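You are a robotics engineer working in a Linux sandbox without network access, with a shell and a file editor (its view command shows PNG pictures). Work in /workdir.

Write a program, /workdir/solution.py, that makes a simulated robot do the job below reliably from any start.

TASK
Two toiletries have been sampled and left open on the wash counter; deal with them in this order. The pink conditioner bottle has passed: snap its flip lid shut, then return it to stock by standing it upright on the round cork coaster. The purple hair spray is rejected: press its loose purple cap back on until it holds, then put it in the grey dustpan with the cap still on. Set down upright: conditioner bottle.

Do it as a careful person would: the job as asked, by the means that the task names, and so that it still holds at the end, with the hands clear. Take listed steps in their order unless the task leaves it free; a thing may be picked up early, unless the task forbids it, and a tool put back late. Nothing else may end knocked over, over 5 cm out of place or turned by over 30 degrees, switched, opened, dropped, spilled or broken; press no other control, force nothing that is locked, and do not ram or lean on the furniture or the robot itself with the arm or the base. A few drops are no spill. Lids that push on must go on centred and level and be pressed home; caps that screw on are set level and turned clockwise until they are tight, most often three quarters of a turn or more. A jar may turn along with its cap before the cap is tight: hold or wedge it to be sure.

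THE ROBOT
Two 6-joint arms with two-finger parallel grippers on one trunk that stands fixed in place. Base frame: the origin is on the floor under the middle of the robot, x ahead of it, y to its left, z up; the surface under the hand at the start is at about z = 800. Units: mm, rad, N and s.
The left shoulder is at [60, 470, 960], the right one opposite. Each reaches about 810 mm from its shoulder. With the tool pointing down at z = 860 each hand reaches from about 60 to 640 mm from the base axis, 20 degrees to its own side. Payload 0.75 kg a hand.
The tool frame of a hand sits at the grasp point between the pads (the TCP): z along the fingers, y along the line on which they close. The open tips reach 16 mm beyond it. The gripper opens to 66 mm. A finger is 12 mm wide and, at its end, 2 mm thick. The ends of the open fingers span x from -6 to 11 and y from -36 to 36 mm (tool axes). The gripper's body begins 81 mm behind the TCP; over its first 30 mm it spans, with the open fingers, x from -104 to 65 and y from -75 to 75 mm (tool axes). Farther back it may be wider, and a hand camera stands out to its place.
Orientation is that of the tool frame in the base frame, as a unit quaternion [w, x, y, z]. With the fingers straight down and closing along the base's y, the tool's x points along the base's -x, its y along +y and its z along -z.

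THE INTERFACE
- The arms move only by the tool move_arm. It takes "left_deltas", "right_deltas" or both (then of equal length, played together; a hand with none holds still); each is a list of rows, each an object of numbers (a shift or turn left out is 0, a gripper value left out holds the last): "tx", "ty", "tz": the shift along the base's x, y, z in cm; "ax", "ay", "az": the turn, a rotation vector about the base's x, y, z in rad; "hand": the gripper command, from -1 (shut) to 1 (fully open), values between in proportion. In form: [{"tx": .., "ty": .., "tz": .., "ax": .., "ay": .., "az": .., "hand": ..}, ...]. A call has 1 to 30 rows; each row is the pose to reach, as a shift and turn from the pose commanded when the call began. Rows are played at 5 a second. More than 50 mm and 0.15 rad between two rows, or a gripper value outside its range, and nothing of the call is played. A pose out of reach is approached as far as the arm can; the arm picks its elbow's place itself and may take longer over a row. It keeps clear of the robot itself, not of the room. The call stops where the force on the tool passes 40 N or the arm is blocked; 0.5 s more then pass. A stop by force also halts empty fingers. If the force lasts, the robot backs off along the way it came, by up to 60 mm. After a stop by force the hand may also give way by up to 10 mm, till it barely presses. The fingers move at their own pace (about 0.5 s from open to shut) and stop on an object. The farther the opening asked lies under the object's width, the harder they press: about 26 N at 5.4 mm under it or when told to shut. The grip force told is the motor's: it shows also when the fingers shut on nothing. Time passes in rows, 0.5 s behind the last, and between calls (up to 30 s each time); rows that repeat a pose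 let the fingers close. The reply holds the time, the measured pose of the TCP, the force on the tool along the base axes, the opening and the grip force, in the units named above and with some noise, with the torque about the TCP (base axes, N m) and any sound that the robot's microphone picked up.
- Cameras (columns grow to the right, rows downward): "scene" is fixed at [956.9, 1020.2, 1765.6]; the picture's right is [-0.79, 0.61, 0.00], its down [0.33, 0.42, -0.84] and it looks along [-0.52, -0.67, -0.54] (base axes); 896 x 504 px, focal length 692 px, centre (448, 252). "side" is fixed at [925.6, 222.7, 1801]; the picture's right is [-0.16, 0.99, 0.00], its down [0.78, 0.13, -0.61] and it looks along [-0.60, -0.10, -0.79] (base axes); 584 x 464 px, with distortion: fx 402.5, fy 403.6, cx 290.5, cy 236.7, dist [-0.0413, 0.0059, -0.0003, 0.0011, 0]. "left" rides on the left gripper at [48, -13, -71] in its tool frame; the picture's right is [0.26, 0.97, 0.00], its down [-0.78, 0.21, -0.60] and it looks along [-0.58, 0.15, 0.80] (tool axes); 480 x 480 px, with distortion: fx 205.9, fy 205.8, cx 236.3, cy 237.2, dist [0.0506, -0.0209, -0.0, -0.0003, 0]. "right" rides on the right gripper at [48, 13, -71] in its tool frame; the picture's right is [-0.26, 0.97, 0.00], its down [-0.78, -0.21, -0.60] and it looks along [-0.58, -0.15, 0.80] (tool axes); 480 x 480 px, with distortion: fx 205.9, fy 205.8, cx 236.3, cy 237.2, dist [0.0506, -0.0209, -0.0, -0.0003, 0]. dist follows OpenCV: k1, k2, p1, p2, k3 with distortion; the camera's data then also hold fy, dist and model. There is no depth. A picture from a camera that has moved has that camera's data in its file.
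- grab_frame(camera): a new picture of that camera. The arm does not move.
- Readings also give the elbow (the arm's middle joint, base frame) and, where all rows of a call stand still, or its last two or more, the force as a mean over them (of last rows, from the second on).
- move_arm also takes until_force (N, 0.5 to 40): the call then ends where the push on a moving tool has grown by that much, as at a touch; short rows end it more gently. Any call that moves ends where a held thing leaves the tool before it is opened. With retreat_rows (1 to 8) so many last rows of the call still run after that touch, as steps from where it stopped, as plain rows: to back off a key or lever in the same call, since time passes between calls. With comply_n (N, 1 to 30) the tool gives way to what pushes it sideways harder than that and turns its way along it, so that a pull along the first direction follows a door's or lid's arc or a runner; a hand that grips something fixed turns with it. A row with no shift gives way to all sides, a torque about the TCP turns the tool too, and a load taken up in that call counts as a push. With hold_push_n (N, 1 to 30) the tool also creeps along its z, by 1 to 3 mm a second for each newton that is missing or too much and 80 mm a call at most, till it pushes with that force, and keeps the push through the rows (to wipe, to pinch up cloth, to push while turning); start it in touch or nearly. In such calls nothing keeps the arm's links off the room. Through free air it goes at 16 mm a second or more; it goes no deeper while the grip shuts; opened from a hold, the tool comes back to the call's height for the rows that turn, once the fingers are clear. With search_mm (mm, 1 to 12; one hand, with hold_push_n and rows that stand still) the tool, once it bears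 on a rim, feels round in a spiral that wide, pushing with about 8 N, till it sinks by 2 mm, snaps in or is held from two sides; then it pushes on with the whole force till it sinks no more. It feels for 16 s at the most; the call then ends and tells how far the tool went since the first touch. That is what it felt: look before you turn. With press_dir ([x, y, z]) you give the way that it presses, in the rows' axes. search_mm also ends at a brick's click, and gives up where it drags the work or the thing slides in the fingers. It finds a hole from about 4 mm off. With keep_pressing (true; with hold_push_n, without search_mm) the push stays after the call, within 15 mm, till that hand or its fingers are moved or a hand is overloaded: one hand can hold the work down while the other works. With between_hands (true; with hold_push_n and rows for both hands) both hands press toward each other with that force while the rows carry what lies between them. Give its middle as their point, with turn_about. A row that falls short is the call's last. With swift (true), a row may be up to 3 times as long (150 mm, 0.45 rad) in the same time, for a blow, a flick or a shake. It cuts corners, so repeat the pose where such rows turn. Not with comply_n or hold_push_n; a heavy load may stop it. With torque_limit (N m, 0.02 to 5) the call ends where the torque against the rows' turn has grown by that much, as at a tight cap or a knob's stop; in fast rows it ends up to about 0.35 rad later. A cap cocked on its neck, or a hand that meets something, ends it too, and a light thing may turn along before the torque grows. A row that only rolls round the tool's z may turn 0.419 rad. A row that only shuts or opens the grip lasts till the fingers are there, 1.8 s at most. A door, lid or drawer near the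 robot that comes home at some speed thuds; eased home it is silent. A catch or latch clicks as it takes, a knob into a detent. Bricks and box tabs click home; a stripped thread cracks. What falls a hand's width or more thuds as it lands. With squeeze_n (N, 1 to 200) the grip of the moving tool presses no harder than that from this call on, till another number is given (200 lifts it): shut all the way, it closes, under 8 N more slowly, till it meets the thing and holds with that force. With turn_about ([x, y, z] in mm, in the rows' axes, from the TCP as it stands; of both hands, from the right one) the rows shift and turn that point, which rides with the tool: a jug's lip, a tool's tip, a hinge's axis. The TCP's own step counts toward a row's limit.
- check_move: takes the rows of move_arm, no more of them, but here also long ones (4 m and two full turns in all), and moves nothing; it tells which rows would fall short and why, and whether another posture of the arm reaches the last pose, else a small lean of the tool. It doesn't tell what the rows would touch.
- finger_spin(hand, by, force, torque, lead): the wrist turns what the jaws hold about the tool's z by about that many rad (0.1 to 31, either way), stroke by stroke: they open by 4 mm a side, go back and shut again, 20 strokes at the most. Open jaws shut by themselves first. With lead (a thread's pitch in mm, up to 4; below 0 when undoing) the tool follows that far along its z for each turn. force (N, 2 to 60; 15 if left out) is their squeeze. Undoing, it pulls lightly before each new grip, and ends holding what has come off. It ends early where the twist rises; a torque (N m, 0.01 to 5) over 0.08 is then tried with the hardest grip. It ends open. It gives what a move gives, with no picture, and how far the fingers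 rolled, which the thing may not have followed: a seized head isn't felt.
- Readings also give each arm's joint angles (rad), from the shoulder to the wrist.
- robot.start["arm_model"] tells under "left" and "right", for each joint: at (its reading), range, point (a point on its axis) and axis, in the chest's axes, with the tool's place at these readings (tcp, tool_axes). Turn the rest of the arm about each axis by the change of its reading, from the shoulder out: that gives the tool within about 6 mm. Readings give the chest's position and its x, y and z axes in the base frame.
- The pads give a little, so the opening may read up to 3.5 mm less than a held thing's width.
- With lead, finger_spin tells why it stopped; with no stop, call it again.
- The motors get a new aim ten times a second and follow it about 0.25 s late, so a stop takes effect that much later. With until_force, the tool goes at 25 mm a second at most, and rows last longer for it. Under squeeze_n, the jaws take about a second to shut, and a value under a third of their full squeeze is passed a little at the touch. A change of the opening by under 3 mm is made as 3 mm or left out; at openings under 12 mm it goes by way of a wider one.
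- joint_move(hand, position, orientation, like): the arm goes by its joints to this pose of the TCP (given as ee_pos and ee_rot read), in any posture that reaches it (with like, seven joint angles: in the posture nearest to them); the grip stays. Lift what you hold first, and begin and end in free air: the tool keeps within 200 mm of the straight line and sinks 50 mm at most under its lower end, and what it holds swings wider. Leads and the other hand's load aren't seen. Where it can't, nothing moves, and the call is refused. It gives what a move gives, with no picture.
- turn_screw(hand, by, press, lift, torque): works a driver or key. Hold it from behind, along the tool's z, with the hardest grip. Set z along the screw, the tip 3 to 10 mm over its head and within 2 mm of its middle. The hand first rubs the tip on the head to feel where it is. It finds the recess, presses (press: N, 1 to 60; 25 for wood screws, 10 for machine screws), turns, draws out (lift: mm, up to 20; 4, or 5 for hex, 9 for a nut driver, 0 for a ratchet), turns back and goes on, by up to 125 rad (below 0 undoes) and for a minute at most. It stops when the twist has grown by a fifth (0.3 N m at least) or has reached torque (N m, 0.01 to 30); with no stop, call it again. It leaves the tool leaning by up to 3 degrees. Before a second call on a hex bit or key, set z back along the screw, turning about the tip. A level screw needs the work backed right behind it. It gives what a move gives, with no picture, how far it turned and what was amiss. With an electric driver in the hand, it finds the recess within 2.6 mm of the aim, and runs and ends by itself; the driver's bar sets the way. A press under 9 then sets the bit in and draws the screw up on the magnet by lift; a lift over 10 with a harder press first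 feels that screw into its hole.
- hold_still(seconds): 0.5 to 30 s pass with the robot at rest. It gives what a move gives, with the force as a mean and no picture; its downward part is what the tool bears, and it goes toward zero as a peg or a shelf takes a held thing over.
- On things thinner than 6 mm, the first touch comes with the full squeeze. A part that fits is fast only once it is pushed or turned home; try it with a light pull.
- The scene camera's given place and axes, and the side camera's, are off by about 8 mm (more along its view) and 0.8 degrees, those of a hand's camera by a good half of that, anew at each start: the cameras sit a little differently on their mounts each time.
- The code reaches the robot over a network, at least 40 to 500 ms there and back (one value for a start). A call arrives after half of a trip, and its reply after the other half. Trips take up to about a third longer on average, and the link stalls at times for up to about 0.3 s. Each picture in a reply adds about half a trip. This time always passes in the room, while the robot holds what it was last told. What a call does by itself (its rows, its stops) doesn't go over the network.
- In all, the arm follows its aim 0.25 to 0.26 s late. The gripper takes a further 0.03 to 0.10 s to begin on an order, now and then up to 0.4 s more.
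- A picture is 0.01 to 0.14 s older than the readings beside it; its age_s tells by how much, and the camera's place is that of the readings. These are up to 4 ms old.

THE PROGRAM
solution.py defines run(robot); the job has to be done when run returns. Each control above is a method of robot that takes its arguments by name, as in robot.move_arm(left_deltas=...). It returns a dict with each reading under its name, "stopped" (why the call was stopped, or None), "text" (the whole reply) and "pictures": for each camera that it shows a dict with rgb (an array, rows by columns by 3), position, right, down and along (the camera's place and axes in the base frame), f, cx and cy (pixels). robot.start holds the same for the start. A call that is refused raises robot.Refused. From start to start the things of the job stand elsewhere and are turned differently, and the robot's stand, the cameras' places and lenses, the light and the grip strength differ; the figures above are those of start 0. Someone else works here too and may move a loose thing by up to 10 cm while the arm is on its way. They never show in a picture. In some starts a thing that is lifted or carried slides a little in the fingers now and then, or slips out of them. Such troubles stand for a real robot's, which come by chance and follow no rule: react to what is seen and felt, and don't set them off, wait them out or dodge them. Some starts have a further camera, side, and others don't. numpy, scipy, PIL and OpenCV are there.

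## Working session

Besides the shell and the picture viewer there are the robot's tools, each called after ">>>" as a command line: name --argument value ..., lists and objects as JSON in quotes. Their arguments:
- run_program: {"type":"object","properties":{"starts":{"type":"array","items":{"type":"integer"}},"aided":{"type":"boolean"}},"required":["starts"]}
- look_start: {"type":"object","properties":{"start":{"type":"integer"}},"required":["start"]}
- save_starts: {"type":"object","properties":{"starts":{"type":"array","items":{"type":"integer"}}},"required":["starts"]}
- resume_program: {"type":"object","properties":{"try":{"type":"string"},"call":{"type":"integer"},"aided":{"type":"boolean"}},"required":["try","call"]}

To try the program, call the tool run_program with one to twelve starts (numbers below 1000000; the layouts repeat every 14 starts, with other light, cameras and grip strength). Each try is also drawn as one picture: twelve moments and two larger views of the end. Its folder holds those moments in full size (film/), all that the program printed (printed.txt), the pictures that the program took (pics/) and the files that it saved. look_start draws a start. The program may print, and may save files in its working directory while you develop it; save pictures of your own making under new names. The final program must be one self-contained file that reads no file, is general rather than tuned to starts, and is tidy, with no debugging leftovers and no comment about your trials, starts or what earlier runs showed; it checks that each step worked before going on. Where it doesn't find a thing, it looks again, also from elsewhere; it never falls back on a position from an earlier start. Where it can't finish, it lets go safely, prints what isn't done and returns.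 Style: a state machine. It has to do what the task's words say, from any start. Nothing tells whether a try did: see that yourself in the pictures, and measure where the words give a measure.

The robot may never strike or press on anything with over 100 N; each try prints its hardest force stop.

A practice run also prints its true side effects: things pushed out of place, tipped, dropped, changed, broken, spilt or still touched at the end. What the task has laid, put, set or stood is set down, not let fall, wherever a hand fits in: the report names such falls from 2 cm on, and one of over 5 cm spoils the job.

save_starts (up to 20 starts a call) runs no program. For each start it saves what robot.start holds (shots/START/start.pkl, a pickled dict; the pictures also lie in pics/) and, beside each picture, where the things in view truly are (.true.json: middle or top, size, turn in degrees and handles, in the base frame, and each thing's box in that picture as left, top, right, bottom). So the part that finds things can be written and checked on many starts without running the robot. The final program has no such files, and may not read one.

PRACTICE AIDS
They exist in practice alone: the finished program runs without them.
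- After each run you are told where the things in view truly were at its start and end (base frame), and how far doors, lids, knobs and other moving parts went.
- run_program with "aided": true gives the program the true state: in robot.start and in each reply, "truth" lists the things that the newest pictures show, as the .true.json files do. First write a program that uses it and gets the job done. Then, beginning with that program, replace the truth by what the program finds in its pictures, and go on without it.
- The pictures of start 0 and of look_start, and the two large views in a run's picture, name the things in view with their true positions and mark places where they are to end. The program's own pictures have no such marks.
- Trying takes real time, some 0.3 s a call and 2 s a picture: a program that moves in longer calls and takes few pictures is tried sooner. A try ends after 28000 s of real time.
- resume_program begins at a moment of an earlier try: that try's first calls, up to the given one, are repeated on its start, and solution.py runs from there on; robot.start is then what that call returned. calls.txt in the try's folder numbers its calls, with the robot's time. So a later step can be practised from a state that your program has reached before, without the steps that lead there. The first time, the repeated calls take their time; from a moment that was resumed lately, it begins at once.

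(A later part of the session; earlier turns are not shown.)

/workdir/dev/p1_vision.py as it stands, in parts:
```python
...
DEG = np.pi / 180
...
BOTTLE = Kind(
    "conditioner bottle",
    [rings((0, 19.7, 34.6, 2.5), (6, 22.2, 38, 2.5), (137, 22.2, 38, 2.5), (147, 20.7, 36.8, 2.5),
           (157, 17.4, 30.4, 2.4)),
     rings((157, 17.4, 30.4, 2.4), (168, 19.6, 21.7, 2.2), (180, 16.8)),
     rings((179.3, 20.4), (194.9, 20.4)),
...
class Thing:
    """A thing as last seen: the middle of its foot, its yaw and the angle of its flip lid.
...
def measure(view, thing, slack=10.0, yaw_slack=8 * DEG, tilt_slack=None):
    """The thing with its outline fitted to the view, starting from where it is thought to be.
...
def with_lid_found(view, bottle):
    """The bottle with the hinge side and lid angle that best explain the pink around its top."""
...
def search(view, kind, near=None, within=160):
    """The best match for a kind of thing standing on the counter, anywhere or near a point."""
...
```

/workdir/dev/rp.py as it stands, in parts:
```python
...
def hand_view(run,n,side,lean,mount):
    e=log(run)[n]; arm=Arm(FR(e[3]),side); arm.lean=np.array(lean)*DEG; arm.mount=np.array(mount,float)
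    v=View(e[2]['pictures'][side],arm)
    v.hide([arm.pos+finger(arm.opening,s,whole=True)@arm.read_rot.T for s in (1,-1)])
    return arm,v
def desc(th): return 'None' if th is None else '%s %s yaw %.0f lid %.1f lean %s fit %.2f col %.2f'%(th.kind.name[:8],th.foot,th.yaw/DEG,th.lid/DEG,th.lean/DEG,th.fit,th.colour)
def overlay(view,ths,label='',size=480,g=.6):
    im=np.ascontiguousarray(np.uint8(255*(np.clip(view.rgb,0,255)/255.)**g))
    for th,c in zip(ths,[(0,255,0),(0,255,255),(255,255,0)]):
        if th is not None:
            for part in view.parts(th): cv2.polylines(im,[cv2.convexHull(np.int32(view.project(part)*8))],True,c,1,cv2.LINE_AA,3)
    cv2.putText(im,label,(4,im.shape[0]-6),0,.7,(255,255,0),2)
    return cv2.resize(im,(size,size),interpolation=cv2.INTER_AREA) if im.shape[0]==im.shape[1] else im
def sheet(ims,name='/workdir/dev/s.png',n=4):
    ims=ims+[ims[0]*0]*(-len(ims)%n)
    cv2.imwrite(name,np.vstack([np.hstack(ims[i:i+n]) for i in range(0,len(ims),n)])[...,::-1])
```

```bash
cd /workdir; cat dev/p3_job.py
```

```text
# ---------------------------------------------------------------- the job

LOOKOUT_HEIGHT = 1100.0
CARRY_HEIGHT = 22.0
PAN_FLOOR = 5.0
AROUND = np.r_[grid([-11, 11], [-11, 11], [-11, 11]), 22 * np.eye(3), -22 * np.eye(3)]
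MOST_SETBACKS = 10
MOST_VISITS = 14


def posts(thing):
    """Upright cylinders (x, y, top, radius, height) that cover a thing."""
    if thing.kind is DUSTPAN:
        sides = [(x, y, np.interp(x, [PAN_LIP, 30], [4, 52]), 5) for x in np.arange(-100, PAN_BACK, 12)
                 for y in (-PAN_HALF_WIDTH, PAN_HALF_WIDTH)]
        back = [(PAN_BACK - 4, y, 52, 8) for y in np.arange(-PAN_HALF_WIDTH, PAN_HALF_WIDTH + 1, 10)]
        handle = [(x, 0, 64, 12) for x in np.linspace(PAN_BACK, PAN_END - 8, 11)]
        floor = [(x, y, PAN_FLOOR, 40) for x, y in grid([-100, -50, 0, 50], [-90, -45, 0, 45, 90])]
        local = sides + back + handle + floor
    elif thing.kind is BOTTLE:
        lid_edge = HINGE + turn([0, thing.lid, 0]) @ [-41, 0, 0]
        local = [(0, -15, 165, 24), (0, 15, 165, 24), (0, 0, 205, 24), (lid_edge[0] * 0.7, 0, lid_edge[2] + 4, 20)]
    else:
        local = [(0, 0, thing.kind.height, thing.kind.radius)]
    local = np.array(local, float)
    return np.c_[thing.point(local[:, :3]), local[:, 3], local[:, 2]]


def hinge_axis(bottle, arm):
    """The direction along the lid's hinge that leads away from the arm."""
    axis = heading(bottle.yaw + np.pi / 2)
    return axis if axis @ (bottle.foot - arm.shoulder) > 0 else -axis


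class Job:
    """The state machine. Each state is a method that does one step and returns the next state.

    The two inspecting states look at the scene and decide what is left to do; every setback
    leads back to one of them.
    """

    def __init__(self, robot):
        self.robot = robot
        self.left, self.right = Arm(robot, "left"), Arm(robot, "right")
        self.fixed_cameras = [name for name in ("scene", "side") if name in robot.start["pictures"]]
        self.things, self.marks, self.done = {}, {}, set()
        self.trail = []

    def run(self):
        stages = ((self.left, self.inspect_bottle), (self.right, self.inspect_spray))
        for arm, inspect in stages:
            if not self.run_stage(arm, inspect):
                break
        steps = ("shut the conditioner's lid", "stand the conditioner on the coaster",
                 "cap the hair spray", "put the hair spray in the dustpan")
        missing = [text for key, text in zip(("lid", "coaster", "cap", "dustpan"), steps) if key not in self.done]
        print("Not done: " + "; ".join(missing) if missing else "All done.")

    def run_stage(self, arm, inspect):
        state, visits, setbacks = inspect, Counter(), 0
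        while state and setbacks <= MOST_SETBACKS and visits[state] < MOST_VISITS:
            print(state.__name__)
            visits[state] += 1
            try:
                state = state()
            except (Setback, self.robot.Refused) as trouble:
                print("setback:", trouble)
                setbacks += 1
                self.withdraw(arm)
                state = inspect
        self.withdraw(arm)
        self.attempt(self.travel, arm, arm.home)
        return state is None

    def attempt(self, action, *arguments):
        try:
            action(*arguments)
        except (Setback, self.robot.Refused) as trouble:
            print("setback:", trouble)

    # ------------------------------------------------------------ states: the conditioner

    def inspect_bottle(self):
        bottle = self.find(self.left, BOTTLE)
        if bottle.lid > 22 * DEG:
            self.done.discard("lid")
        if "lid" not in self.done:
            return self.tip_lid if bottle.lid > 65 * DEG else self.snap_lid
        coaster = self.find(self.left, COASTER)
        if apart(bottle.point(BOTTLE_FOOT).T, coaster.foot).max() < COASTER.radius:
            self.done.add("coaster")
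            return None
        self.mark(COASTER)
        self.find(self.left, DUSTPAN)
        return self.take_bottle

    def tip_lid(self):
        """Pinch the open lid lightly and swing it past the upright; a push would tip the bottle."""
        arm = self.left

        def pinch(bottle, angle):
            along = hinge_axis(bottle, arm)
            inward = unit(bottle.lid_point(0, 0, angle) - bottle.lid_point(1, 0, angle))
            rot = np.column_stack([inward, np.cross(along, inward), along])
            return bottle.lid_point(31, LID_MIDDLE, angle) - 10 * along, rot

        def before_lid(bottle, gap):
            pos, rot = backed(pinch(bottle, bottle.lid), gap)
            return pos + 0.4 * max(gap - 45, 0) * rot[:, 0], rot

        arm.grip(32)
        bottle = self.approach(arm, BOTTLE, before_lid, (115, 45, 0))
        arm.grip(0, squeeze=3)
        if not 4 < arm.opening < 18:
            raise Setback("the fingers missed the flip lid")
        angles = np.linspace(bottle.lid, 47 * DEG, 16)[1:]
        arm.follow([pinch(bottle, angle) for angle in angles])
        arm.grip(arm.opening + 8)
        arm.move(backed(arm.pose, 55), step=8)
        self.things[BOTTLE.name] = replace(bottle, lid=50 * DEG)
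        return self.tip_lid if self.observe(arm, BOTTLE).lid > 65 * DEG else self.snap_lid

    def snap_lid(self):
        """Press the lid down with the shut fingertips until it clicks."""
        arm = self.left
        bottle = self.things[BOTTLE.name]
        arm.grip(0)
        rot = self.choose_attitude(arm, bottle.lid_point(32, 25, bottle.lid), (62, 70, 78), ignore=BOTTLE,
                                   yaw=bearing(hinge_axis(bottle, arm)), spread=20)

        def on_lid(bottle, angle, gap):
            return bottle.lid_point(27 + 5 * min(angle, 1), 9 + gap, angle) - rot @ FINGERTIP, rot

        bottle = self.approach(arm, BOTTLE, lambda seen, gap: backed(on_lid(seen, seen.lid, 14), gap), (70, 0))
        arm.heard = ""
        angles = np.linspace(bottle.lid, 0, 2 + int(abs(bottle.lid) / (7 * DEG)))
        arm.follow([on_lid(bottle, angle, 0) for angle in angles], pressing=True)
        for depth in (6, 12, 18):
            if "click" not in arm.heard:
                arm.move(on_lid(bottle, 0, -depth), step=3, pressing=True)
        arm.move(on_lid(bottle, 0, 12), step=8)
        arm.move(backed(arm.pose, 30))
        self.things[BOTTLE.name] = replace(bottle, lid=0)
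        if self.observe(arm, BOTTLE).lid > (7 if "click" in arm.heard else 2.5) * DEG:
            raise Setback("the flip lid is not shut")
        self.done.add("lid")
        return self.inspect_bottle

    def take_bottle(self):
        arm, coaster, seen_from_above = self.left, self.things[COASTER.name], self.things[BOTTLE.name]

        def grasp(bottle, gap):
            return backed((bottle.point([0, 0, 124]), tool(bearing(hinge_axis(bottle, arm)), 55 * DEG)), gap)

        bottle = self.take(arm, BOTTLE, grasp, (130, 70, 0))
        if apart(bottle.foot, seen_from_above.foot) < 25:
            # The hand's readings are off by another amount in this posture than at the lookout.
            self.things[COASTER.name] = replace(coaster, foot=coaster.foot + bottle.foot - seen_from_above.foot)
        return self.stand_bottle

    def stand_bottle(self):
        self.deliver(self.left, COASTER, COASTER.height, self.left.rot)
        return self.inspect_bottle

    # ------------------------------------------------------------ states: the hair spray

    def inspect_spray(self):
        can = self.find(self.right, CAN, CAPPED_CAN)
        pan = self.find(self.right, DUSTPAN)
        if can.kind is CAN:
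            self.done.discard("cap")
            self.right.heard = ""
            self.find(self.right, CAP)
            return self.take_cap
        self.things.pop(CAP.name, None)
        if "snap" not in self.right.heard:
            return self.retake_cap
        self.done.add("cap")
        x, y, _ = pan.local(can.foot)
        if abs(x) < 50 and abs(y) < 80:
            self.done.add("dustpan")
            return None
        self.mark(DUSTPAN)
        return self.take_can

    def take_cap(self):
        arm, height = self.right, 27 * UP
        rot = self.choose_attitude(arm, self.things[CAP.name].foot + height, (45, 38, 52), ignore=CAP)
        self.take(arm, CAP, lambda cap, gap: backed((cap.foot + height, rot), gap), (110, 50, 0))
        return self.fit_cap

    def fit_cap(self):
        """Lower the cap over the valve, centred and level."""
        arm = self.right
        rot = self.choose_attitude(arm, self.things[CAN.name].foot + 160 * UP, (arm.pitch,), ignore=CAN)

        def over(can, height):
            return arm.pose_for(can.foot + height * UP, rot)

        try:
            can = self.approach(arm, CAN, over, (195, 166, 150), tolerance=2)
        except Moved as trouble:
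            print(trouble)
            self.things[CAN.name] = trouble.thing or self.hint([CAN]) or self.things[CAN.name]
            return self.fit_cap
        arm.move(over(can, CAP_SEAT), step=4, pressing=True)
        if arm.pos[2] > over(can, CAP_SEAT + 9)[0][2]:
            arm.move(over(can, 170), step=8)
            return self.fit_cap
        return self.press_cap

    def retake_cap(self):
        """Grip a cap that lies on the can but has not been heard to snap."""
        arm, height = self.right, (CAP_SEAT + 27) * UP
        rot = self.choose_attitude(arm, self.things[CAN.name].foot + height, (45, 38, 52), ignore=CAN)
        arm.grip(OPEN)
        self.approach(arm, CAN, lambda can, gap: backed((can.foot + height, rot), gap), (110, 50, 0))
        arm.grip(0)
        return self.press_cap

    def press_cap(self):
        arm = self.right
        pos, rot = arm.pose
        for depth in (7, 12, 17, 22):
            if "snap" not in arm.heard:
                arm.move((pos - depth * UP, rot), step=3, pressing=True)
        arm.move((pos, rot))
        self.things[CAN.name] = replace(self.things[CAN.name], kind=CAPPED_CAN)
        self.let_go(arm)
        if "snap" not in arm.heard:
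            raise Setback("the cap has not snapped on")
        return self.inspect_spray

    def take_can(self):
        arm, height = self.right, 95 * UP
        rot = self.choose_attitude(arm, self.things[CAN.name].foot + height, (55, 60), ignore=CAN)
        self.take(arm, CAN, lambda can, gap: backed((can.foot + height, rot), gap), (120, 55, 0))
        return self.bin_can

    def bin_can(self):
        arm = self.right
        rot = self.choose_attitude(arm, self.things[DUSTPAN.name].foot + 110 * UP, (arm.pitch,), ignore=DUSTPAN)
        self.deliver(arm, DUSTPAN, PAN_FLOOR, rot)
        return self.inspect_spray

    # ------------------------------------------------------------ seeing

    def fixed_views(self):
        return {name: View(self.robot.grab_frame(camera=name)["pictures"][name]) for name in self.fixed_cameras}

    def note(self, arm, thing):
        arm.lean = thing.lean
        self.things[thing.kind.name] = thing
        return thing

    def find(self, arm, *kinds):
        """Find a thing of one of these kinds with the hand's camera, trying several viewpoints."""
        if arm.opening < OPEN - 3:
            arm.grip(OPEN)
        for spot, swing in self.likely_spots(arm, kinds):
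            pose = self.lookout(arm, spot, swing)
            if np.linalg.norm(pose[0] - arm.pos) > 30 or np.linalg.norm(rotvec(pose[1] @ arm.rot.T)) > 10 * DEG:
                self.travel(arm, pose)
            view = arm.look()
            if kinds[0] in (COASTER, DUSTPAN):
                for tall in (thing for thing in self.things.values() if thing.kind.height > 100):
                    view.hide(view.parts(replace(tall, lean=None)))
            found = best(search(view, kind, spot, 190) for kind in kinds)
            if found:
                return self.note(arm, best([found, measure(view, found)]))
        raise Setback(f"the {kinds[0].name} is nowhere to be seen")

    def likely_spots(self, arm, kinds):
        """Where it was last seen, where the fixed cameras show it, and then all over the counter."""
        known = self.things.get(kinds[0].name)
        if known:
            yield known.foot, 0
        hint = self.hint(kinds)
        if hint:
            for swing in (0, 35 * DEG, -35 * DEG):
                yield hint.foot, swing
        for spot in grid([430], np.arange(-450, 400, 200), [COUNTER]):
            if apart(spot, arm.shoulder) < 750:
                yield spot, 0

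    def hint(self, kinds):
        return best(search(view, kind) for view in self.fixed_views().values() for kind in kinds)

    def lookout(self, arm, spot, swing):
        """A pose above everything from which the hand's camera sees a spot at a slant."""
        outward, distance = bearing(spot - arm.shoulder), apart(spot, arm.shoulder)
        back = np.clip(170, distance - 520, distance - 170)
        pos = spot - back * heading(outward + swing)
        return np.r_[pos[:2], LOOKOUT_HEIGHT], tool(outward + swing, 15 * DEG)

    def observe(self, arm, kind):
        """Measure a thing anew from where the hand is."""
        view, known = arm.look(), self.things[kind.name]
        yaw_slack = (8 if known.lid > 22 * DEG else 2) * DEG
        seen = best(measure(view, known, slack, yaw_slack) for slack in (3.5, 10))
        if seen is None or seen.fit < 0.7:
            around = [measure(view, replace(known, foot=known.foot + offset), 10, yaw_slack) for offset in AROUND]
            seen = best([seen, *around, search(view, known.kind, known.foot)])
        if seen is None:
            raise Moved(f"lost sight of the {kind.name}")
        if kind is BOTTLE and seen.fit < 0.75:
            seen = best([seen, measure(view, with_lid_found(view, seen), 3.5, yaw_slack)])
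        return self.note(arm, seen)

    def mark(self, kind):
        """Note where the fixed cameras show a thing, so that they can tell later if it has moved."""
        near = self.things[kind.name].foot
        self.marks[kind] = {name: search(view, kind, near, 80) for name, view in self.fixed_views().items()}

    def follow_marks(self, kind):
        """Shift a thing's known place by as much as the fixed cameras saw it move."""
        moves = []
        for name, view in self.fixed_views().items():
            before = self.marks[kind][name]
            now = before and best([measure(view, before), search(view, kind, before.foot)])
            if now:
                moves.append((now.fit * now.colour, name, before, now))
        if not moves:
            return False
        _, name, before, now = max(moves)
        if apart(now.foot, before.foot) < 8:
            return False
        known = self.things[kind.name]
        self.things[kind.name] = replace(known, foot=known.foot + now.foot - before.foot,
                                         yaw=known.yaw + now.yaw - before.yaw)
        self.marks[kind] = dict.fromkeys(self.fixed_cameras) | {name: now}
        return True

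    # ------------------------------------------------------------ moving

    def obstacles(self, ignore=None):
        return np.concatenate([np.zeros((0, 5))] + [posts(thing) for name, thing in self.things.items()
                                                    if not (ignore and name == ignore.name)])

    def room(self, arm, poses, ignore=None):
        """The least distance from the hand and its load to the known things, over these poses."""
        obstacles = self.obstacles(ignore)
        x, y, top, radius, _ = obstacles[obstacles[:, 4] > 10].T
        least, outer = np.inf, arm.outer_points()
        for pos, rot in poses:
            points = (pos + outer @ rot.T)[:, :, None]
            aside, above = np.hypot(points[:, 0] - x, points[:, 1] - y) - radius, points[:, 2] - top
            least = np.maximum(aside, above).min(initial=least)
        return least

    def bare(self, spot, radius):
        """Whether the counter is free of known things round a spot."""
        obstacles = self.obstacles()
        return np.all(apart(obstacles.T, spot) > obstacles[:, 3] + radius + 10)

    def choose_attitude(self, arm, point, pitches, ignore=None, yaw=None, spread=110):
        """The orientation in which the hand comes to a point with most room and least strain."""
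        yaw = bearing(point - arm.shoulder) if yaw is None else yaw
        options = []
        for swing, pitch in grid(np.arange(-spread, spread + 1, 10), pitches):
            rot = tool(yaw + swing * DEG, pitch * DEG)
            poses = [backed((point, rot), gap) for gap in ((0,) if arm.load else (110, 55, 0))]
            cost = (0.1 * abs(swing) + 0.3 * abs(pitch - pitches[0]) + max(arm.strain(*pose) for pose in poses)
                    + 2 * np.linalg.norm(rotvec(rot @ arm.rot.T)) - min(self.room(arm, poses, ignore), 35))
            options.append((cost, poses))
        for _, poses in sorted(options, key=lambda option: option[0])[:8]:
            if arm.reaches(poses):
                return poses[0][1]
        raise Setback(f"the {arm.side} hand cannot get there")

    def route(self, arm, goal, step, detours=()):
        """The poses on the way: straight, by a detour, or over the top, whichever first has room."""
        wanted = np.clip(self.room(arm, [arm.pose, goal]), 12, 30) - 4
        ways = [[arm.pose, *vias, goal] for vias in ([], *detours)]
        ways += [[(np.r_[pos[:2], max(pos[2], height)], rot) for pos, rot in (arm.pose, goal)]
                 for height in np.arange(max(arm.pos[2], goal[0][2]), LOOKOUT_HEIGHT + 40, 20)]
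        for stops in ways:
            in_reach = all(np.linalg.norm(arm.wrist(*stop)) < 590 for stop in stops[1:-1])
            if in_reach and self.room(arm, polyline(stops, 12)) >= wanted:
                break
        return polyline([arm.pose, *stops, goal], step)

    def travel(self, arm, goal):
        arm.follow(self.route(arm, goal, 20 if arm.load else 30))

    def approach(self, arm, kind, plan, gaps, tolerance=3.5):
        """Go to plan(thing, gap) for each gap in turn, measuring the thing anew at every stop."""
        thing = self.things[kind.name]
        self.travel(arm, plan(thing, gaps[0]))
        for gap, next_gap in zip(gaps, [*gaps[1:], None]):
            allowed = 15 if gap == gaps[0] else 2 * tolerance if next_gap is not None else tolerance
            for tries in range(4):
                thing = self.observe(arm, kind)
                miss = np.linalg.norm(plan(thing, gap)[0] - arm.pos)
                if miss < allowed * (1 + tries / 3):
                    break
                if miss > (45 if gap == gaps[0] else 20):
                    raise Moved(f"the {kind.name} has moved", thing)
                arm.move(plan(thing, gap), step=8)
            else:
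                raise Setback(f"the hand does not settle at the {kind.name}")
            if next_gap is not None:
                arm.move(plan(thing, next_gap), step=12)
        return thing

    def take(self, arm, kind, plan, gaps):
        """Grip a thing, lift it a little and make sure that it came along. Returns it as it stood."""
        if arm.opening < OPEN - 3:
            arm.grip(OPEN)
        thing = self.approach(arm, kind, plan, gaps, tolerance=4.5)
        arm.grip(0)
        if not 36 < arm.opening < 52:
            raise Setback(f"the fingers missed the {kind.name}")
        arm.hold(self.things.pop(kind.name))
        self.trail = [thing.foot]
        arm.shift(CARRY_HEIGHT * UP, step=7)
        arm.look()
        return thing

    def deliver(self, arm, kind, surface, rot):
        """Carry the load low, in short legs, and set it down on a surface in the middle of a thing."""
        level, gripped_at = self.trail[0][2], arm.load[1]

        def above(height):
            return arm.pose_for(np.r_[self.things[kind.name].foot[:2], level + height], rot)

        path = []
        for _ in range(16):
            if self.follow_marks(kind) or not path and apart(arm.pos, above(0)[0]) > 15:
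                path = self.route(arm, above(CARRY_HEIGHT), 14, self.detours(arm, above(CARRY_HEIGHT)))
            if not path:
                return self.set_down(arm, above(surface + 3))
            if np.linalg.norm(arm.load[1] - gripped_at) > 12:
                raise Setback("the load has slid in the fingers")
            count = int(np.ceil(len(path) / np.ceil(len(path) / 8)))
            arm.follow(path[:count])
            path = path[count:]
            if arm.held().foot[2] < level + 2 * CARRY_HEIGHT:
                self.trail.append(np.r_[arm.held().foot[:2], level])
            arm.look()
        raise Setback(f"the load did not get to the {kind.name}")

    def detours(self, arm, goal):
        """Ways for a low load round the dustpan's handle, and in over its lip."""
        pan = self.things[DUSTPAN.name]
        side = np.sign(pan.local(arm.pos)[1])
        beyond, before = PAN_END + 74, PAN_LIP - 20
        ways = [[(beyond, -side * 45)], [(beyond, side * 45), (beyond, -side * 45)],
                [(before, side * 40)], [(before - 30, side * (PAN_HALF_WIDTH + 40)), (before - 30, side * 40)]]
        return [[(np.r_[pan.point([x, y, 0])[:2], max(arm.pos[2], goal[0][2])], goal[1]) for x, y in way]
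                for way in ways]

    def set_down(self, arm, pose):
        """From this pose, lower the load until a surface bears it, and let go."""
        pos, rot = pose
        for depth in np.arange(0, 70, 6):
            before = arm.pos[2]
            arm.move((pos - depth * UP, rot), step=4, pressing=True)
            if arm.pos[2] > pos[2] - depth + 5 and before - arm.pos[2] < 3.5:
                break
        else:
            raise Setback("nothing bears the load")
        arm.move((arm.pos, rot))
        self.let_go(arm)

    def let_go(self, arm):
        """Open the fingers and draw them back; a load is taken to stand where it was held."""
        if arm.load and arm.load[0].kind is not CAP:
            thing = arm.held()
            self.things[thing.kind.name] = replace(thing, foot=np.r_[thing.foot[:2], COUNTER])
        arm.load = None
        arm.grip(OPEN if arm.opening > 25 else arm.opening + 8)
        arm.move(backed(arm.pose, 80), step=14)

    def withdraw(self, arm):
        """Put down what the hand holds and draw it out of the work."""
        if arm.load and arm.opening > 30:
            self.attempt(self.put_down, arm)
        if arm.load or self.room(arm, [arm.pose]) < 15:
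            self.attempt(self.let_go, arm)

    def put_down(self, arm):
        """Set the load down on the last bare spot that it has passed."""
        radius = arm.load[0].kind.radius
        spot = next((spot for spot in reversed(self.trail) if self.bare(spot, radius)), self.trail[0])
        pos, rot = arm.pose_for(spot + CARRY_HEIGHT * UP, arm.rot)
        if apart(pos, arm.pos) < 20:
            pos = np.r_[arm.pos[:2], max(pos[2], min(arm.pos[2], pos[2] + 25))]
        else:
            pos = pos + 20 * UP
            arm.shift(20 * UP, step=7)
            self.travel(arm, (pos, rot))
        self.set_down(arm, (pos, rot))


def run(robot):
    Job(robot).run()
```

```bash
cd /workdir; cat dev/p4_debug.py; cat dev/rp.py; cat dev/pr.sh; cat dev/build.sh; ls runs | tail -20
```

```text
# ================= DEBUG TAIL (development only) =================
import pickle as _pk, time as _time
np.set_printoptions(precision=1, suppress=True, linewidth=200)
class _Proxy:
    def __init__(s, r):
        s._r = r; s.start = r.start; s.Refused = r.Refused; s.n = 0; s.T = {}; s.log = [('start', {}, r.start, r.start)]; s.last = r.start; s.upd(r.start)
    def upd(s, r):
        for t in r.get('truth') or []: s.T[t['name'] + ('_top' if 'top' in t else '')] = t
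    def __getattr__(s, name):
        def f(**k):
            r = getattr(s._r, name)(**k); s.n += 1; s.upd(r)
            if 'clock' in r: s.last = r
            s.log.append((name, k, r, s.last))
            if r.get('heard') or r.get('stopped'): print('     !!', s.n, r.get('heard'), r.get('stopped'))
            if name == 'check_move' and any('short' in x for x in r if x != 'text'): print('     check', r['text'][:200])
            return r
        return f
_P = None; _shots = []; _dump = []
_TN = {'conditioner bottle': ('conditioner bottle', 97.5), 'purple cap': ('lid', 21.5), 'hair spray': ('hair spray can', 77), 'coaster': ('coaster', 3), 'dustpan': ('dustpan_top', 5)}
def _truth(th):
    n, h = _TN[th.kind.name]; t = _P.T.get(n)
    if not t: return ''
    c = np.array(t.get('centre', t.get('top')))
    s = 'true %s err %s tilt %s' % (c, th.foot + h * UP - c, t.get('tilt'))
    if th.kind is BOTTLE: s += ' yaw %.0f lid %s' % (t['yaw'] + 90, _P.T.get('conditioner bottle flip lid', {}).get('now'))
    return s
def _desc(th):
    return '%s%s %s yaw %.0f lid %.1f lean %s fit %.2f col %.2f' % (th.kind.name, '+cap' * (th.kind is CAPPED_CAN), th.foot, th.yaw / DEG, th.lid / DEG, th.lean / DEG, th.fit, th.colour)
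def _overlay(view, th, label):
    im = np.ascontiguousarray(np.uint8(255 * (np.clip(view.rgb, 0, 255) / 255.) ** .7))
    if th is not None:
        for part in view.parts(th): cv2.polylines(im, [cv2.convexHull(np.int32(view.project(part) * 8))], True, (0, 255, 0) if th.sure else (255, 0, 0), 1, cv2.LINE_AA, 3)
    cv2.putText(im, label, (4, 474), 0, .7, (255, 255, 0), 2)
    _shots.append(cv2.resize(im, (320, 320), interpolation=cv2.INTER_AREA))
_look = Arm.look
def _l(s):
    f = s.mount_fit; s.view = v = _look(s)
    if s.mount_fit != f: print('     mount', s.side, s.mount, round(s.mount_fit, 2))
    return v
Arm.look = _l
_note = Job.note
def _n(s, arm, th):
    print('   %3d see' % _P.n, _desc(th), _truth(th)); _overlay(arm.view, th, '%d' % _P.n)
    return _note(s, arm, th)
Job.note = _n
_obs = Job.observe
def _o(s, arm, kind, *a, **k):
    try: return _obs(s, arm, kind, *a, **k)
    except Setback:
        if kind.name in s.things and hasattr(arm, 'view'):
            m = measure(arm.view, s.things[kind.name]); print('   %3d LOST' % _P.n, _desc(m), _truth(m)); _overlay(arm.view, m, '%d lost' % _P.n)
        raise
Job.observe = _o
_cl = Arm.check_load
def _c(s, view):
    old = s.load
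    try: _cl(s, view)
    except Setback:
        m = measure(view, s.held(), 3, 2 * DEG, 2 * DEG); print('   %3d LOAD?' % _P.n, _desc(m), _truth(m)); _overlay(view, m, '%d load?' % _P.n); raise
    h = s.held(); print('   %3d held' % _P.n, _desc(h), 'in hand', s.load[1], 'd', s.load[1] - old[1], _truth(h)); _overlay(view, h, '%d held' % _P.n)
Arm.check_load = _c
_play = Arm.play
def _p(s, path, pressing):
    p0 = s.pos
    try: _play(s, path, pressing)
    finally:
        z = s.rot[:, 2]
        print('   %3d %s %s' % (_P.n, s.side[0], 'press' if pressing else 'move'), s.pos - p0, 'to', s.pos, 'yaw %.0f pitch %.0f' % (bearing(z) / DEG, np.arccos(-z[2]) / DEG), 'err', s.pos - path[-1][0], rotvec(s.rot @ path[-1][1].T) / DEG, 'F', _P.last[s.side + '_force'], 'op', s.opening, 't', _P.last['clock'])
Arm.play = _p
_grip = Arm.grip
def _g(s, *a, **k):
    _grip(s, *a, **k); print('   %3d grip' % _P.n, a, k, s.opening)
Arm.grip = _g
_fm = Job.follow_marks
def _f(s, kind):
    r = _fm(s, kind); print('   %3d marks' % _P.n, r, {k: v and (v.foot[:2], round(v.fit, 2)) for k, v in s.marks[kind].items()}); return r
Job.follow_marks = _f
MOST_SETBACKS = 4
def run(robot):
    global _P
    _P = _Proxy(robot); t0 = _time.time()
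    try: Job(_P).run()
    finally:
        print('calls', _P.n, 'clock', _P.last['clock'], 'real', round(_time.time() - t0))
        _pk.dump(_P.log, open('log.pkl', 'wb'))
        for k in range(0, len(_shots), 30):
            ims = _shots[k:k + 30]; ims += [ims[0] * 0] * (-len(ims) % 6)
            cv2.imwrite('seen%d.jpg' % (k // 30), np.vstack([np.hstack(ims[i:i + 6]) for i in range(0, len(ims), 6)])[..., ::-1])
"""replay helper: views from a logged run"""
import sys,pickle,numpy as np,cv2,importlib.util
sys.path.insert(0,'/workdir'); sys.path.insert(0,'/workdir/dev')
src=open('/workdir/dev/p1_vision.py').read()+open('/workdir/dev/p2_motion.py').read()+open('/workdir/dev/p3_job.py').read()
import types
S=types.ModuleType('S'); sys.modules['S']=S; exec(compile(src,'S','exec'),S.__dict__)
globals().update({k:v for k,v in S.__dict__.items() if not k.startswith('__')})
np.set_printoptions(precision=1,suppress=True,linewidth=200)
_logs={}
def log(run):
    if run not in _logs: _logs[run]=pickle.load(open(f'/workdir/runs/{run}/log.pkl','rb'))
    return _logs[run]
class FR:
    def __init__(s,r): s.start=r
def hand_view(run,n,side,lean,mount):
    e=log(run)[n]; arm=Arm(FR(e[3]),side); arm.lean=np.array(lean)*DEG; arm.mount=np.array(mount,float)
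    v=View(e[2]['pictures'][side],arm)
    v.hide([arm.pos+finger(arm.opening,s,whole=True)@arm.read_rot.T for s in (1,-1)])
    return arm,v
def desc(th): return 'None' if th is None else '%s %s yaw %.0f lid %.1f lean %s fit %.2f col %.2f'%(th.kind.name[:8],th.foot,th.yaw/DEG,th.lid/DEG,th.lean/DEG,th.fit,th.colour)
def overlay(view,ths,label='',size=480,g=.6):
    im=np.ascontiguousarray(np.uint8(255*(np.clip(view.rgb,0,255)/255.)**g))
    for th,c in zip(ths,[(0,255,0),(0,255,255),(255,255,0)]):
        if th is not None:
            for part in view.parts(th): cv2.polylines(im,[cv2.convexHull(np.int32(view.project(part)*8))],True,c,1,cv2.LINE_AA,3)
    cv2.putText(im,label,(4,im.shape[0]-6),0,.7,(255,255,0),2)
    return cv2.resize(im,(size,size),interpolation=cv2.INTER_AREA) if im.shape[0]==im.shape[1] else im
def sheet(ims,name='/workdir/dev/s.png',n=4):
    ims=ims+[ims[0]*0]*(-len(ims)%n)
    cv2.imwrite(name,np.vstack([np.hstack(ims[i:i+n]) for i in range(0,len(ims),n)])[...,::-1])
#!/bin/bash
# compact printout: pr.sh run [grep-v pattern]
cat /workdir/runs/$1/printed.txt | cut -c1-235 | sed 's/conditioner //; s/  */ /g; s/np.float64//g; s/array//g' | grep -v -E "${2:-^XXXX}"
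#!/bin/bash
cd /workdir
if [ "$1" = final ]; then cat dev/p1_vision.py dev/p2_motion.py dev/p3_job.py > solution.py; else cat dev/p1_vision.py dev/p2_motion.py dev/p3_job.py dev/p4_debug.py > solution.py; fi
python3 -c "import ast,sys; ast.parse(open('solution.py').read()); import solution" && wc -l solution.py; rm -rf __pycache__
python3 dev/lint.py
005_start0
005_start3
005_start5
005_start8
006_start0
007_start0
008_start0
009_start0
012_start0
013_start0
014_start0
014_start1
015_start0
015_start1
016_start2
016_start3
016_start4
016_start5
016_start6
016_start7
```

```bash
cd /workdir; dev/pr.sh 016_start4 | cut -c1-220 | sed -n 1,120p; ls runs/016_start4
```

```text
inspect_bottle
 3 l move [ 148.4 -453. -35.4] to [ 406.3 199.3 1097.6] yaw -37 pitch 14 err [-0.1 -3.3 -2.4] [ 0.5 0.4 -0.1] F [-13.1, 10.4, -8.3] op 65.9 t 4.8
 mount left [ 2.6 -4.3 -10.2] 0.84
 4 see bottle [531.4 123.5 797.1] yaw 361 lid 113.7 lean [ 0.2 -1.2] fit 0.78 col 0.72 true [530. 120. 897.] err [ 1.4 3.5 -2.4] tilt 0 yaw 0 lid 120.0
tip_lid
 5 grip (32,) {} 32.0
 6 l move [ 149. 52.9 -105.7] to [556.8 250.2 992.5] yaw -89 pitch 90 err [ 1.3 1.4 -1.9] [ 0.3 -0.2 0.2] F [-19.2, -0.5, 3.0] op 32.0 t 11.1
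 7 see bottle [526.2 121.2 802.3] yaw 357 lid 118.9 lean [ 0.8 -1. ] fit 0.72 col 0.83 true [530. 120. 897.] err [-3.8 1.2 2.8] tilt 0 yaw 0 lid 120.0
 8 l move [ 8.7 -76.8 31.6] to [ 565.5 173.4 1024.1] yaw -93 pitch 91 err [-2.2 -1. 0.4] [-0.8 -0.3 -0.3] F [-22.5, 6.4, 1.8] op 32.0 t 13.6
 9 see bottle [527.8 121.7 800.8] yaw 358 lid 120.5 lean [ 0.9 -0.6] fit 0.80 col 1.00 true [530. 120. 897.] err [-2.2 1.7 1.3] tilt 0 yaw 0 lid 120.0
 10 l move [ 1.6 -42.9 -1.9] to [ 567.1 130.5 1022.2] yaw -92 pitch 90 err [-0.8 0.1 0.5] [ 0.2 -0.1 -0.1] F [-23.3, 7.2, 1.9] op 32.0 t 15.3
 11 see bottle [528.9 122.2 800.6] yaw 358 lid 120.6 lean [ 1. -0.5] fit 0.76 col 1.00 true [530. 120. 897.] err [-1.1 2.2 1.1] tilt 0 yaw 0 lid 120.0
 12 grip (0,) {'squeeze': 3} 9.3
 13 l move [-36. 3. 1.6] to [ 532.4 132.8 1023.1] yaw -92 pitch 90 err [0.7 0.7 1.4] [-0.2 0.9 0.1] F [20.5, -6.3, -5.3] op 9.3 t 22.2
 14 grip (17.3,) {} 17.3
 15 l move [ 3.2 53.7 -1.1] to [ 534.8 186.4 1021.5] yaw -92 pitch 90 err [ 1.3 -1.3 -1.1] [ 0.1 -0.4 0.1] F [21.8, -4.6, -5.2] op 17.3 t 26.0
 16 see bottle [527. 121.2 800.8] yaw 358 lid 48.5 lean [-0. -0.7] fit 0.81 col 0.93 true [530. 120. 897.] err [-3. 1.2 1.3] tilt 0 yaw -1 lid 47.6
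snap_lid
 17 grip (0,) {} 0.0
 19 l move [ 1.9 7.2 63.5] to [ 536. 194.3 1084.5] yaw -81 pitch 63 err [1.9 0.4 4. ] [-0.6 -1. 0.1] F [-0.8, 0.7, -9.4] op 0.0 t 30.8
 20 see bottle [527.4 118.1 797.9] yaw 355 lid 48.1 lean [ 0.1 -1.6] fit 0.81 col 1.00 true [530. 120. 897.] err [-2.6 -1.9 -1.6] tilt 0 yaw -1 lid 47.6
 21 l move [ 7.5 -66. -43.3] to [ 543.5 128.3 1041.2] yaw -83 pitch 62 err [ 0.6 -0.6 -3.5] [ 0.3 0.6 -0.6] F [-19.5, 8.2, -2.1] op 0.0 t 33.1
 22 see bottle [529.2 119. 798.7] yaw 358 lid 48.0 lean [-0.8 -1.8] fit 0.81 col 0.98 true [530. 120. 897.] err [-0.8 -1. -0.8] tilt 0 yaw -1 lid 47.6
 23 l move [ 1.8 -1. 6.6] to [ 545.3 127.3 1047.8] yaw -82 pitch 62 err [ 0.5 -3.3 2.3] [-0.3 -0.4 -0.2] F [0.5, 1.6, -8.2] op 0.0 t 34.3
 24 see bottle [529.1 119. 799.1] yaw 358 lid 47.6 lean [-1. -1.7] fit 0.79 col 1.00 true [530. 120. 897.] err [-0.9 -1. -0.4] tilt 0 yaw -1 lid 47.6
 !! 25 click None
 25 l press [-27.4 5. -27.2] to [ 517.9 132.3 1020.6] yaw -82 pitch 62 err [-3.5 1. 4.4] [-0.2 0. 0.4] F [21.4, -6.0, 1.5] op 0.0 t 36.8
 26 l move [ 3.9 -0.8 8.1] to [ 521.8 131.5 1028.7] yaw -81 pitch 62 err [0.4 0.2 0.5] [-0.1 -0.3 0.6] F [-19.7, 6.8, -2.9] op 0.0 t 38.0
 27 l move [-5.6 26.6 13.3] to [ 516.2 158.1 1042. ] yaw -81 pitch 62 err [-1.5 0.4 -0.7] [ 0. 0.7 -0. ] F [20.4, -7.6, -1.3] op 0.0 t 39.3
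 28 see bottle [528.7 118.9 799.8] yaw 358 lid 1.0 lean [ 0.3 -1.9] fit 0.78 col 1.00 true [530. 120. 897.] err [-1.3 -1.1 0.3] tilt 0 yaw -1 lid -0.0
inspect_bottle
 29 grip (66.0,) {} 65.9
 30 l move [-121.6 58.2 58.6] to [ 394.5 216.6 1101.1] yaw -39 pitch 15 err [ 1.8 -4.2 1.1] [-0.4 0. -0.6] F [-12.9, 10.4, -10.7] op 65.9 t 45.5
 31 see bottle [550.2 107.4 791.5] yaw 118 lid -3.1 lean [-1.8 -1.6] fit 0.61 col 0.66 true [530. 120. 897.] err [ 20.2 -12.6 -8. ] tilt 0 yaw -1 lid -0.0
 34 l move [-153.8 57.6 -1. ] to [ 240.7 274.2 1100.1] yaw -46 pitch 15 err [-0.8 1.1 0.1] [ 0.1 -0.2 0.2] F [9.5, -7.1, 6.9] op 65.9 t 48.3
 35 see coaster [352.9 166.3 803.9] yaw 0 lid 0.0 lean [-1.8 -1.6] fit 0.85 col 1.00 true [350. 170. 803.] err [ 2.9 -3.7 3.9] tilt 0
 40 l move [ 84.1 -156.9 1.5] to [ 324.8 117.3 1101.6] yaw -52 pitch 15 err [0.4 1.3 1.6] [ 0.1 -0.2 0.3] F [-9.8, 14.2, -11.5] op 65.9 t 52.1
 41 see dustpan [423. -22.5 803. ] yaw 91 lid 0.0 lean [-1.8 -1.6] fit 0.67 col 0.60 true [420. -20. 805.] err [ 3. -2.5 3. ] tilt None
take_bottle
 42 l move [ 129.9 -63.6 -113.2] to [454.7 53.7 988.4] yaw 27 pitch 54 err [-1.8 -3. -1.7] [-0.5 0.7 -0.9] F [-13.7, 26.3, -3.4] op 65.9 t 56.8
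 43 see bottle [530.5 124.8 797.3] yaw 1 lid 2.1 lean [-0.1 1.2] fit 0.82 col 0.96 true [530. 120. 897.] err [ 0.5 4.8 -2.2] tilt 0 yaw -1 lid -0.0
setback: the bottle has moved
inspect_bottle
 44 l move [-60.5 173.6 114.4] to [ 394.2 227.3 1102.8] yaw -34 pitch 16 err [0.8 1.9 2.8] [-0.1 -1. 0.5] F [2.2, -3.4, -6.6] op 65.9 t 61.1
 45 see bottle [539.4 114.7 791.9] yaw 116 lid -4.2 lean [-0.5 0.1] fit 0.62 col 0.62 true [530. 120. 897.] err [ 9.4 -5.3 -7.6] tilt 0 yaw -1 lid -0.0
 46 l move [-161.2 61.8 -2.2] to [ 233. 289.1 1100.6] yaw -46 pitch 15 err [-1.9 0.5 0.6] [ 0.1 0.1 -0.2] F [9.5, -6.7, 6.7] op 65.9 t 63.7
 47 see coaster [345.9 170.6 794.5] yaw 0 lid 0.0 lean [-0.5 0.1] fit 0.85 col 1.00 true [350. 170. 803.] err [-4.1 0.6 -5.5] tilt 0
 50 l move [ 87.8 -176. 0. ] to [ 320.8 113.1 1100.6] yaw -54 pitch 15 err [-1.4 -1.2 0.6] [-0.3 -0.1 0.1] F [-10.2, 14.1, -11.0] op 65.9 t 66.3
 51 see dustpan [407.1 -11. 802.7] yaw 95 lid 0.0 lean [-0.5 0.1] fit 0.44 col 0.63 true [420. -20. 805.] err [-12.9 9. 2.7] tilt None
take_bottle
 52 l move [ 122.5 -46.7 -112.9] to [443.3 66.4 987.7] yaw 25 pitch 54 err [-0.3 -1.8 -2.7] [-0.5 0.6 -0.8] F [-11.2, 23.0, -2.3] op 65.9 t 70.8
 53 see bottle [531.8 125.5 797.2] yaw 2 lid 3.0 lean [0.1 1.1] fit 0.80 col 0.98 true [530. 120. 897.] err [ 1.8 5.5 -2.3] tilt 0 yaw -1 lid -0.0
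setback: the bottle has moved
inspect_bottle
 54 l move [-46.1 163.2 114.2] to [ 397.2 229.6 1101.9] yaw -32 pitch 16 err [2.7 3.8 1.9] [ 0.2 -1.3 0.5] F [-1.1, 0.7, -8.9] op 65.9 t 74.8
 55 see bottle [537.3 115.2 790.4] yaw 112 lid -2.8 lean [-0.6 0.5] fit 0.60 col 0.62 true [530. 120. 897.] err [ 7.3 -4.8 -9.1] tilt 0 yaw -1 lid -0.0
 56 l move [-170.4 65.5 0.1] to [ 226.8 295.1 1102. ] yaw -48 pitch 14 err [-1.7 1.6 2. ] [ 0.2 0.5 -0.4] F [7.9, -6.9, 6.3] op 65.9 t 77.3
 57 see coaster [342.8 170.2 793.6] yaw 0 lid 0.0 lean [-0.6 0.5] fit 0.84 col 1.00 true [350. 170. 803.] err [-7.2 0.2 -6.4] tilt 0
 60 l move [ 77.4 -168. -2.3] to [ 304.2 127.1 1099.7] yaw -54 pitch 16 err [-3.4 0.3 -0.3] [-0.5 -0.2 0.7] F [-8.8, 13.1, -11.2] op 65.9 t 80.0
 61 see dustpan [411.9 -17.5 793.9] yaw 90 lid 0.0 lean [-0.6 0.5] fit 0.75 col 0.61 true [420. -20. 805.] err [-8.1 2.5 -6.1] tilt None
take_bottle
 62 l move [ 133.3 -55.5 -111.3] to [437.5 71.6 988.4] yaw 21 pitch 54 err [-0.7 -4.4 -0.5] [-0. 0.8 -0.8] F [-9.1, 20.8, -2.0] op 65.9 t 84.4
 63 see bottle [531.7 125.6 797.4] yaw 182 lid 5.4 lean [0. 1.2] fit 0.79 col 0.97 true [530. 120. 897.] err [ 1.7 5.6 -2.1] tilt 0 yaw -1 lid -0.0
setback: the bottle has moved
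inspect_bottle
 64 l move [-40.9 153.7 112.3] to [ 396.6 225.3 1100.7] yaw -35 pitch 16 err [ 2.2 -0.6 0.7] [-0.4 -0.8 0.6] F [0.1, -1.2, -10.0] op 65.9 t 88.5
 65 see bottle [536.9 115.6 790. ] yaw 114 lid -2.1 lean [-0.5 0.6] fit 0.60 col 0.62 true [530. 120. 897.] err [ 6.9 -4.4 -9.5] tilt 0 yaw -1 lid -0.0
 66 l move [-171.8 69.7 0.5] to [ 224.8 295. 1101.2] yaw -47 pitch 15 err [-1.4 1.1 1.2] [ 0.2 0.2 -0.3] F [8.7, -7.4, 6.9] op 65.9 t 91.0
 67 see coaster [343.2 171.1 793.1] yaw 0 lid 0.0 lean [-0.5 0.6] fit 0.84 col 1.00 true [350. 170. 803.] err [-6.8 1.1 -6.9] tilt 0
 70 l move [ 87.7 -174.1 -2. ] to [ 312.5 120.9 1099.2] yaw -55 pitch 15 err [ 0.1 0.6 -0.8] [-0.2 0.1 0.2] F [-8.8, 14.8, -11.4] op 65.9 t 93.7
 71 see dustpan [411.8 -17.6 793.3] yaw 90 lid 0.0 lean [-0.5 0.6] fit 0.71 col 0.61 true [420. -20. 805.] err [-8.2 2.4 -6.7] tilt None
take_bottle
 72 l move [ 127.7 -50.8 -112.4] to [440.2 70.1 986.8] yaw 24 pitch 54 err [ 0.4 -1.8 -1.8] [-0.1 0.6 -0.2] F [-11.5, 21.2, -3.2] op 65.9 t 98.1
 73 see bottle [531.8 125.4 797.2] yaw 2 lid 3.0 lean [0. 1.2] fit 0.81 col 0.98 true [530. 120. 897.] err [ 1.8 5.4 -2.3] tilt 0 yaw -1 lid -0.0
setback: the bottle has moved
inspect_bottle
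 74 l move [-41.3 158.3 116. ] to [ 398.9 228.4 1102.8] yaw -35 pitch 16 err [4.4 2.7 2.8] [-0.3 -0.7 0.4] F [-0.1, -0.9, -10.7] op 65.9 t 102.2
 75 see bottle [535. 116.2 790.2] yaw 109 lid -2.1 lean [-0.6 0.9] fit 0.60 col 0.62 true [530. 120. 897.] err [ 5. -3.8 -9.3] tilt 0 yaw -1 lid -0.0
 76 l move [-175.4 67.6 -1.8] to [ 223.5 296. 1101. ] yaw -47 pitch 15 err [-2.8 1.5 1. ] [ 0.1 0.2 -0.1] F [8.9, -7.4, 7.1] op 65.9 t 104.7
 77 see coaster [341.3 170.8 792.8] yaw 0 lid 0.0 lean [-0.6 0.9] fit 0.84 col 1.00 true [350. 170. 803.] err [-8.7 0.8 -7.2] tilt 0
 80 l move [ 86.7 -176.4 -3.8] to [ 310.2 119.6 1097.2] yaw -53 pitch 15 err [-2.1 -0.7 -2.8] [ 0.1 -0.2 0.1] F [-8.7, 13.1, -10.9] op 65.9 t 107.3
 81 see dustpan [410.4 -17.7 793.1] yaw 90 lid 0.0 lean [-0.6 0.9] fit 0.70 col 0.63 true [420. -20. 805.] err [-9.6 2.3 -6.9] tilt None
take_bottle
 82 l move [ 123.3 -40.9 -106.9] to [433.5 78.7 990.3] yaw 18 pitch 54 err [-0.7 -3.2 1.6] [-0.2 0.6 -0.7] F [-7.5, 19.3, -2.9] op 65.9 t 111.5
 83 see bottle [532.4 125.3 797.2] yaw 182 lid 5.2 lean [0.1 1.2] fit 0.81 col 0.99 true [530. 120. 897.] err [ 2.4 5.3 -2.3] tilt 0 yaw -1 lid -0.0
setback: the bottle has moved
 84 l move [-173.5 576.5 144.4] to [ 260. 655.2 1134.7] yaw -111 pitch 1 err [2.1 2.9 1.7] [ 0.1 -0.7 0.6] F [-8.0, -8.2, -12.3] op 65.9 t 117.0
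Not done: stand the on the coaster; cap the hair spray; put the hair spray in the dustpan
calls 84 clock 117.0 real 249
calls.txt
film
film.png
log.pkl
pics
printed.txt
seen0.jpg
solution.py
```

```bash
cd /workdir/dev; cat > t20.py <<'E'
from rp import *
run='016_start4'
arm,v=hand_view(run,31,'left',[0.3,-1.9],[2.6,-4.3,-10.2])
known=Thing(BOTTLE,np.array([528.7,118.9,799.8]),-2*DEG,0.0)
m=measure(v,known); s=search(v,BOTTLE,known.foot,190)
print(desc(m)); print(desc(s))
ims=[overlay(v,[],''),overlay(v,[m,s],'31')]
ims.append(np.uint8(255*np.dstack([v.colours['pink']]*3)))
for yaw in np.arange(0,180,30)*DEG:
    body=measure(v,Thing(BOTTLE,np.array([535,120,800.]),yaw),yaw_slack=15*DEG)
    print(desc(body),'->',desc(measure(v,with_lid_found(v,body),yaw_slack=15*DEG)))
sheet(ims,n=3)
E
python3 t20.py
```

```text
conditio [534.4 122.4 797.5] yaw 1 lid 3.5 lean [ 0.1 -1.8] fit 0.78 col 0.71
conditio [549.4 107.9 791.2] yaw 120 lid -2.6 lean [-1.7 -1.5] fit 0.61 col 0.67
conditio [535.8 121.6 797.7] yaw 1 lid 3.4 lean [-0.1 -2. ] fit 0.79 col 0.71 -> conditio [535.4 122.1 796.2] yaw 0 lid 7.1 lean [ 0.1 -1.9] fit 0.78 col 0.72
conditio [535.2 122.3 798.1] yaw 2 lid 2.2 lean [ 0.1 -2. ] fit 0.78 col 0.71 -> conditio [535.4 122.1 797.4] yaw 1 lid 3.9 lean [ 0.  -1.9] fit 0.78 col 0.71
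conditio [529.9 114.1 795. ] yaw 68 lid -1.1 lean [-3.2  1.6] fit 0.64 col 0.64 -> conditio [530.2 113.6 792.5] yaw 71 lid 1.6 lean [-3.2  1.8] fit 0.63 col 0.64
conditio [536.1 119.2 797.9] yaw 108 lid 5.1 lean [-1.  -2.1] fit 0.58 col 0.74 -> conditio [536.9 119.3 795.2] yaw 115 lid 9.7 lean [-0.8 -2.3] fit 0.59 col 0.75
conditio [537.3 117.6 792. ] yaw 122 lid -4.1 lean [-0.3  0.1] fit 0.60 col 0.66 -> conditio [539.4 116.3 789.1] yaw 125 lid -1.5 lean [-0.3 -0. ] fit 0.60 col 0.65
conditio [536.7 120.7 795.1] yaw 178 lid 5.8 lean [-0.2 -2. ] fit 0.79 col 0.72 -> conditio [536.7 121.1 795. ] yaw 359 lid 11.6 lean [-0.1 -1.9] fit 0.80 col 0.72
```

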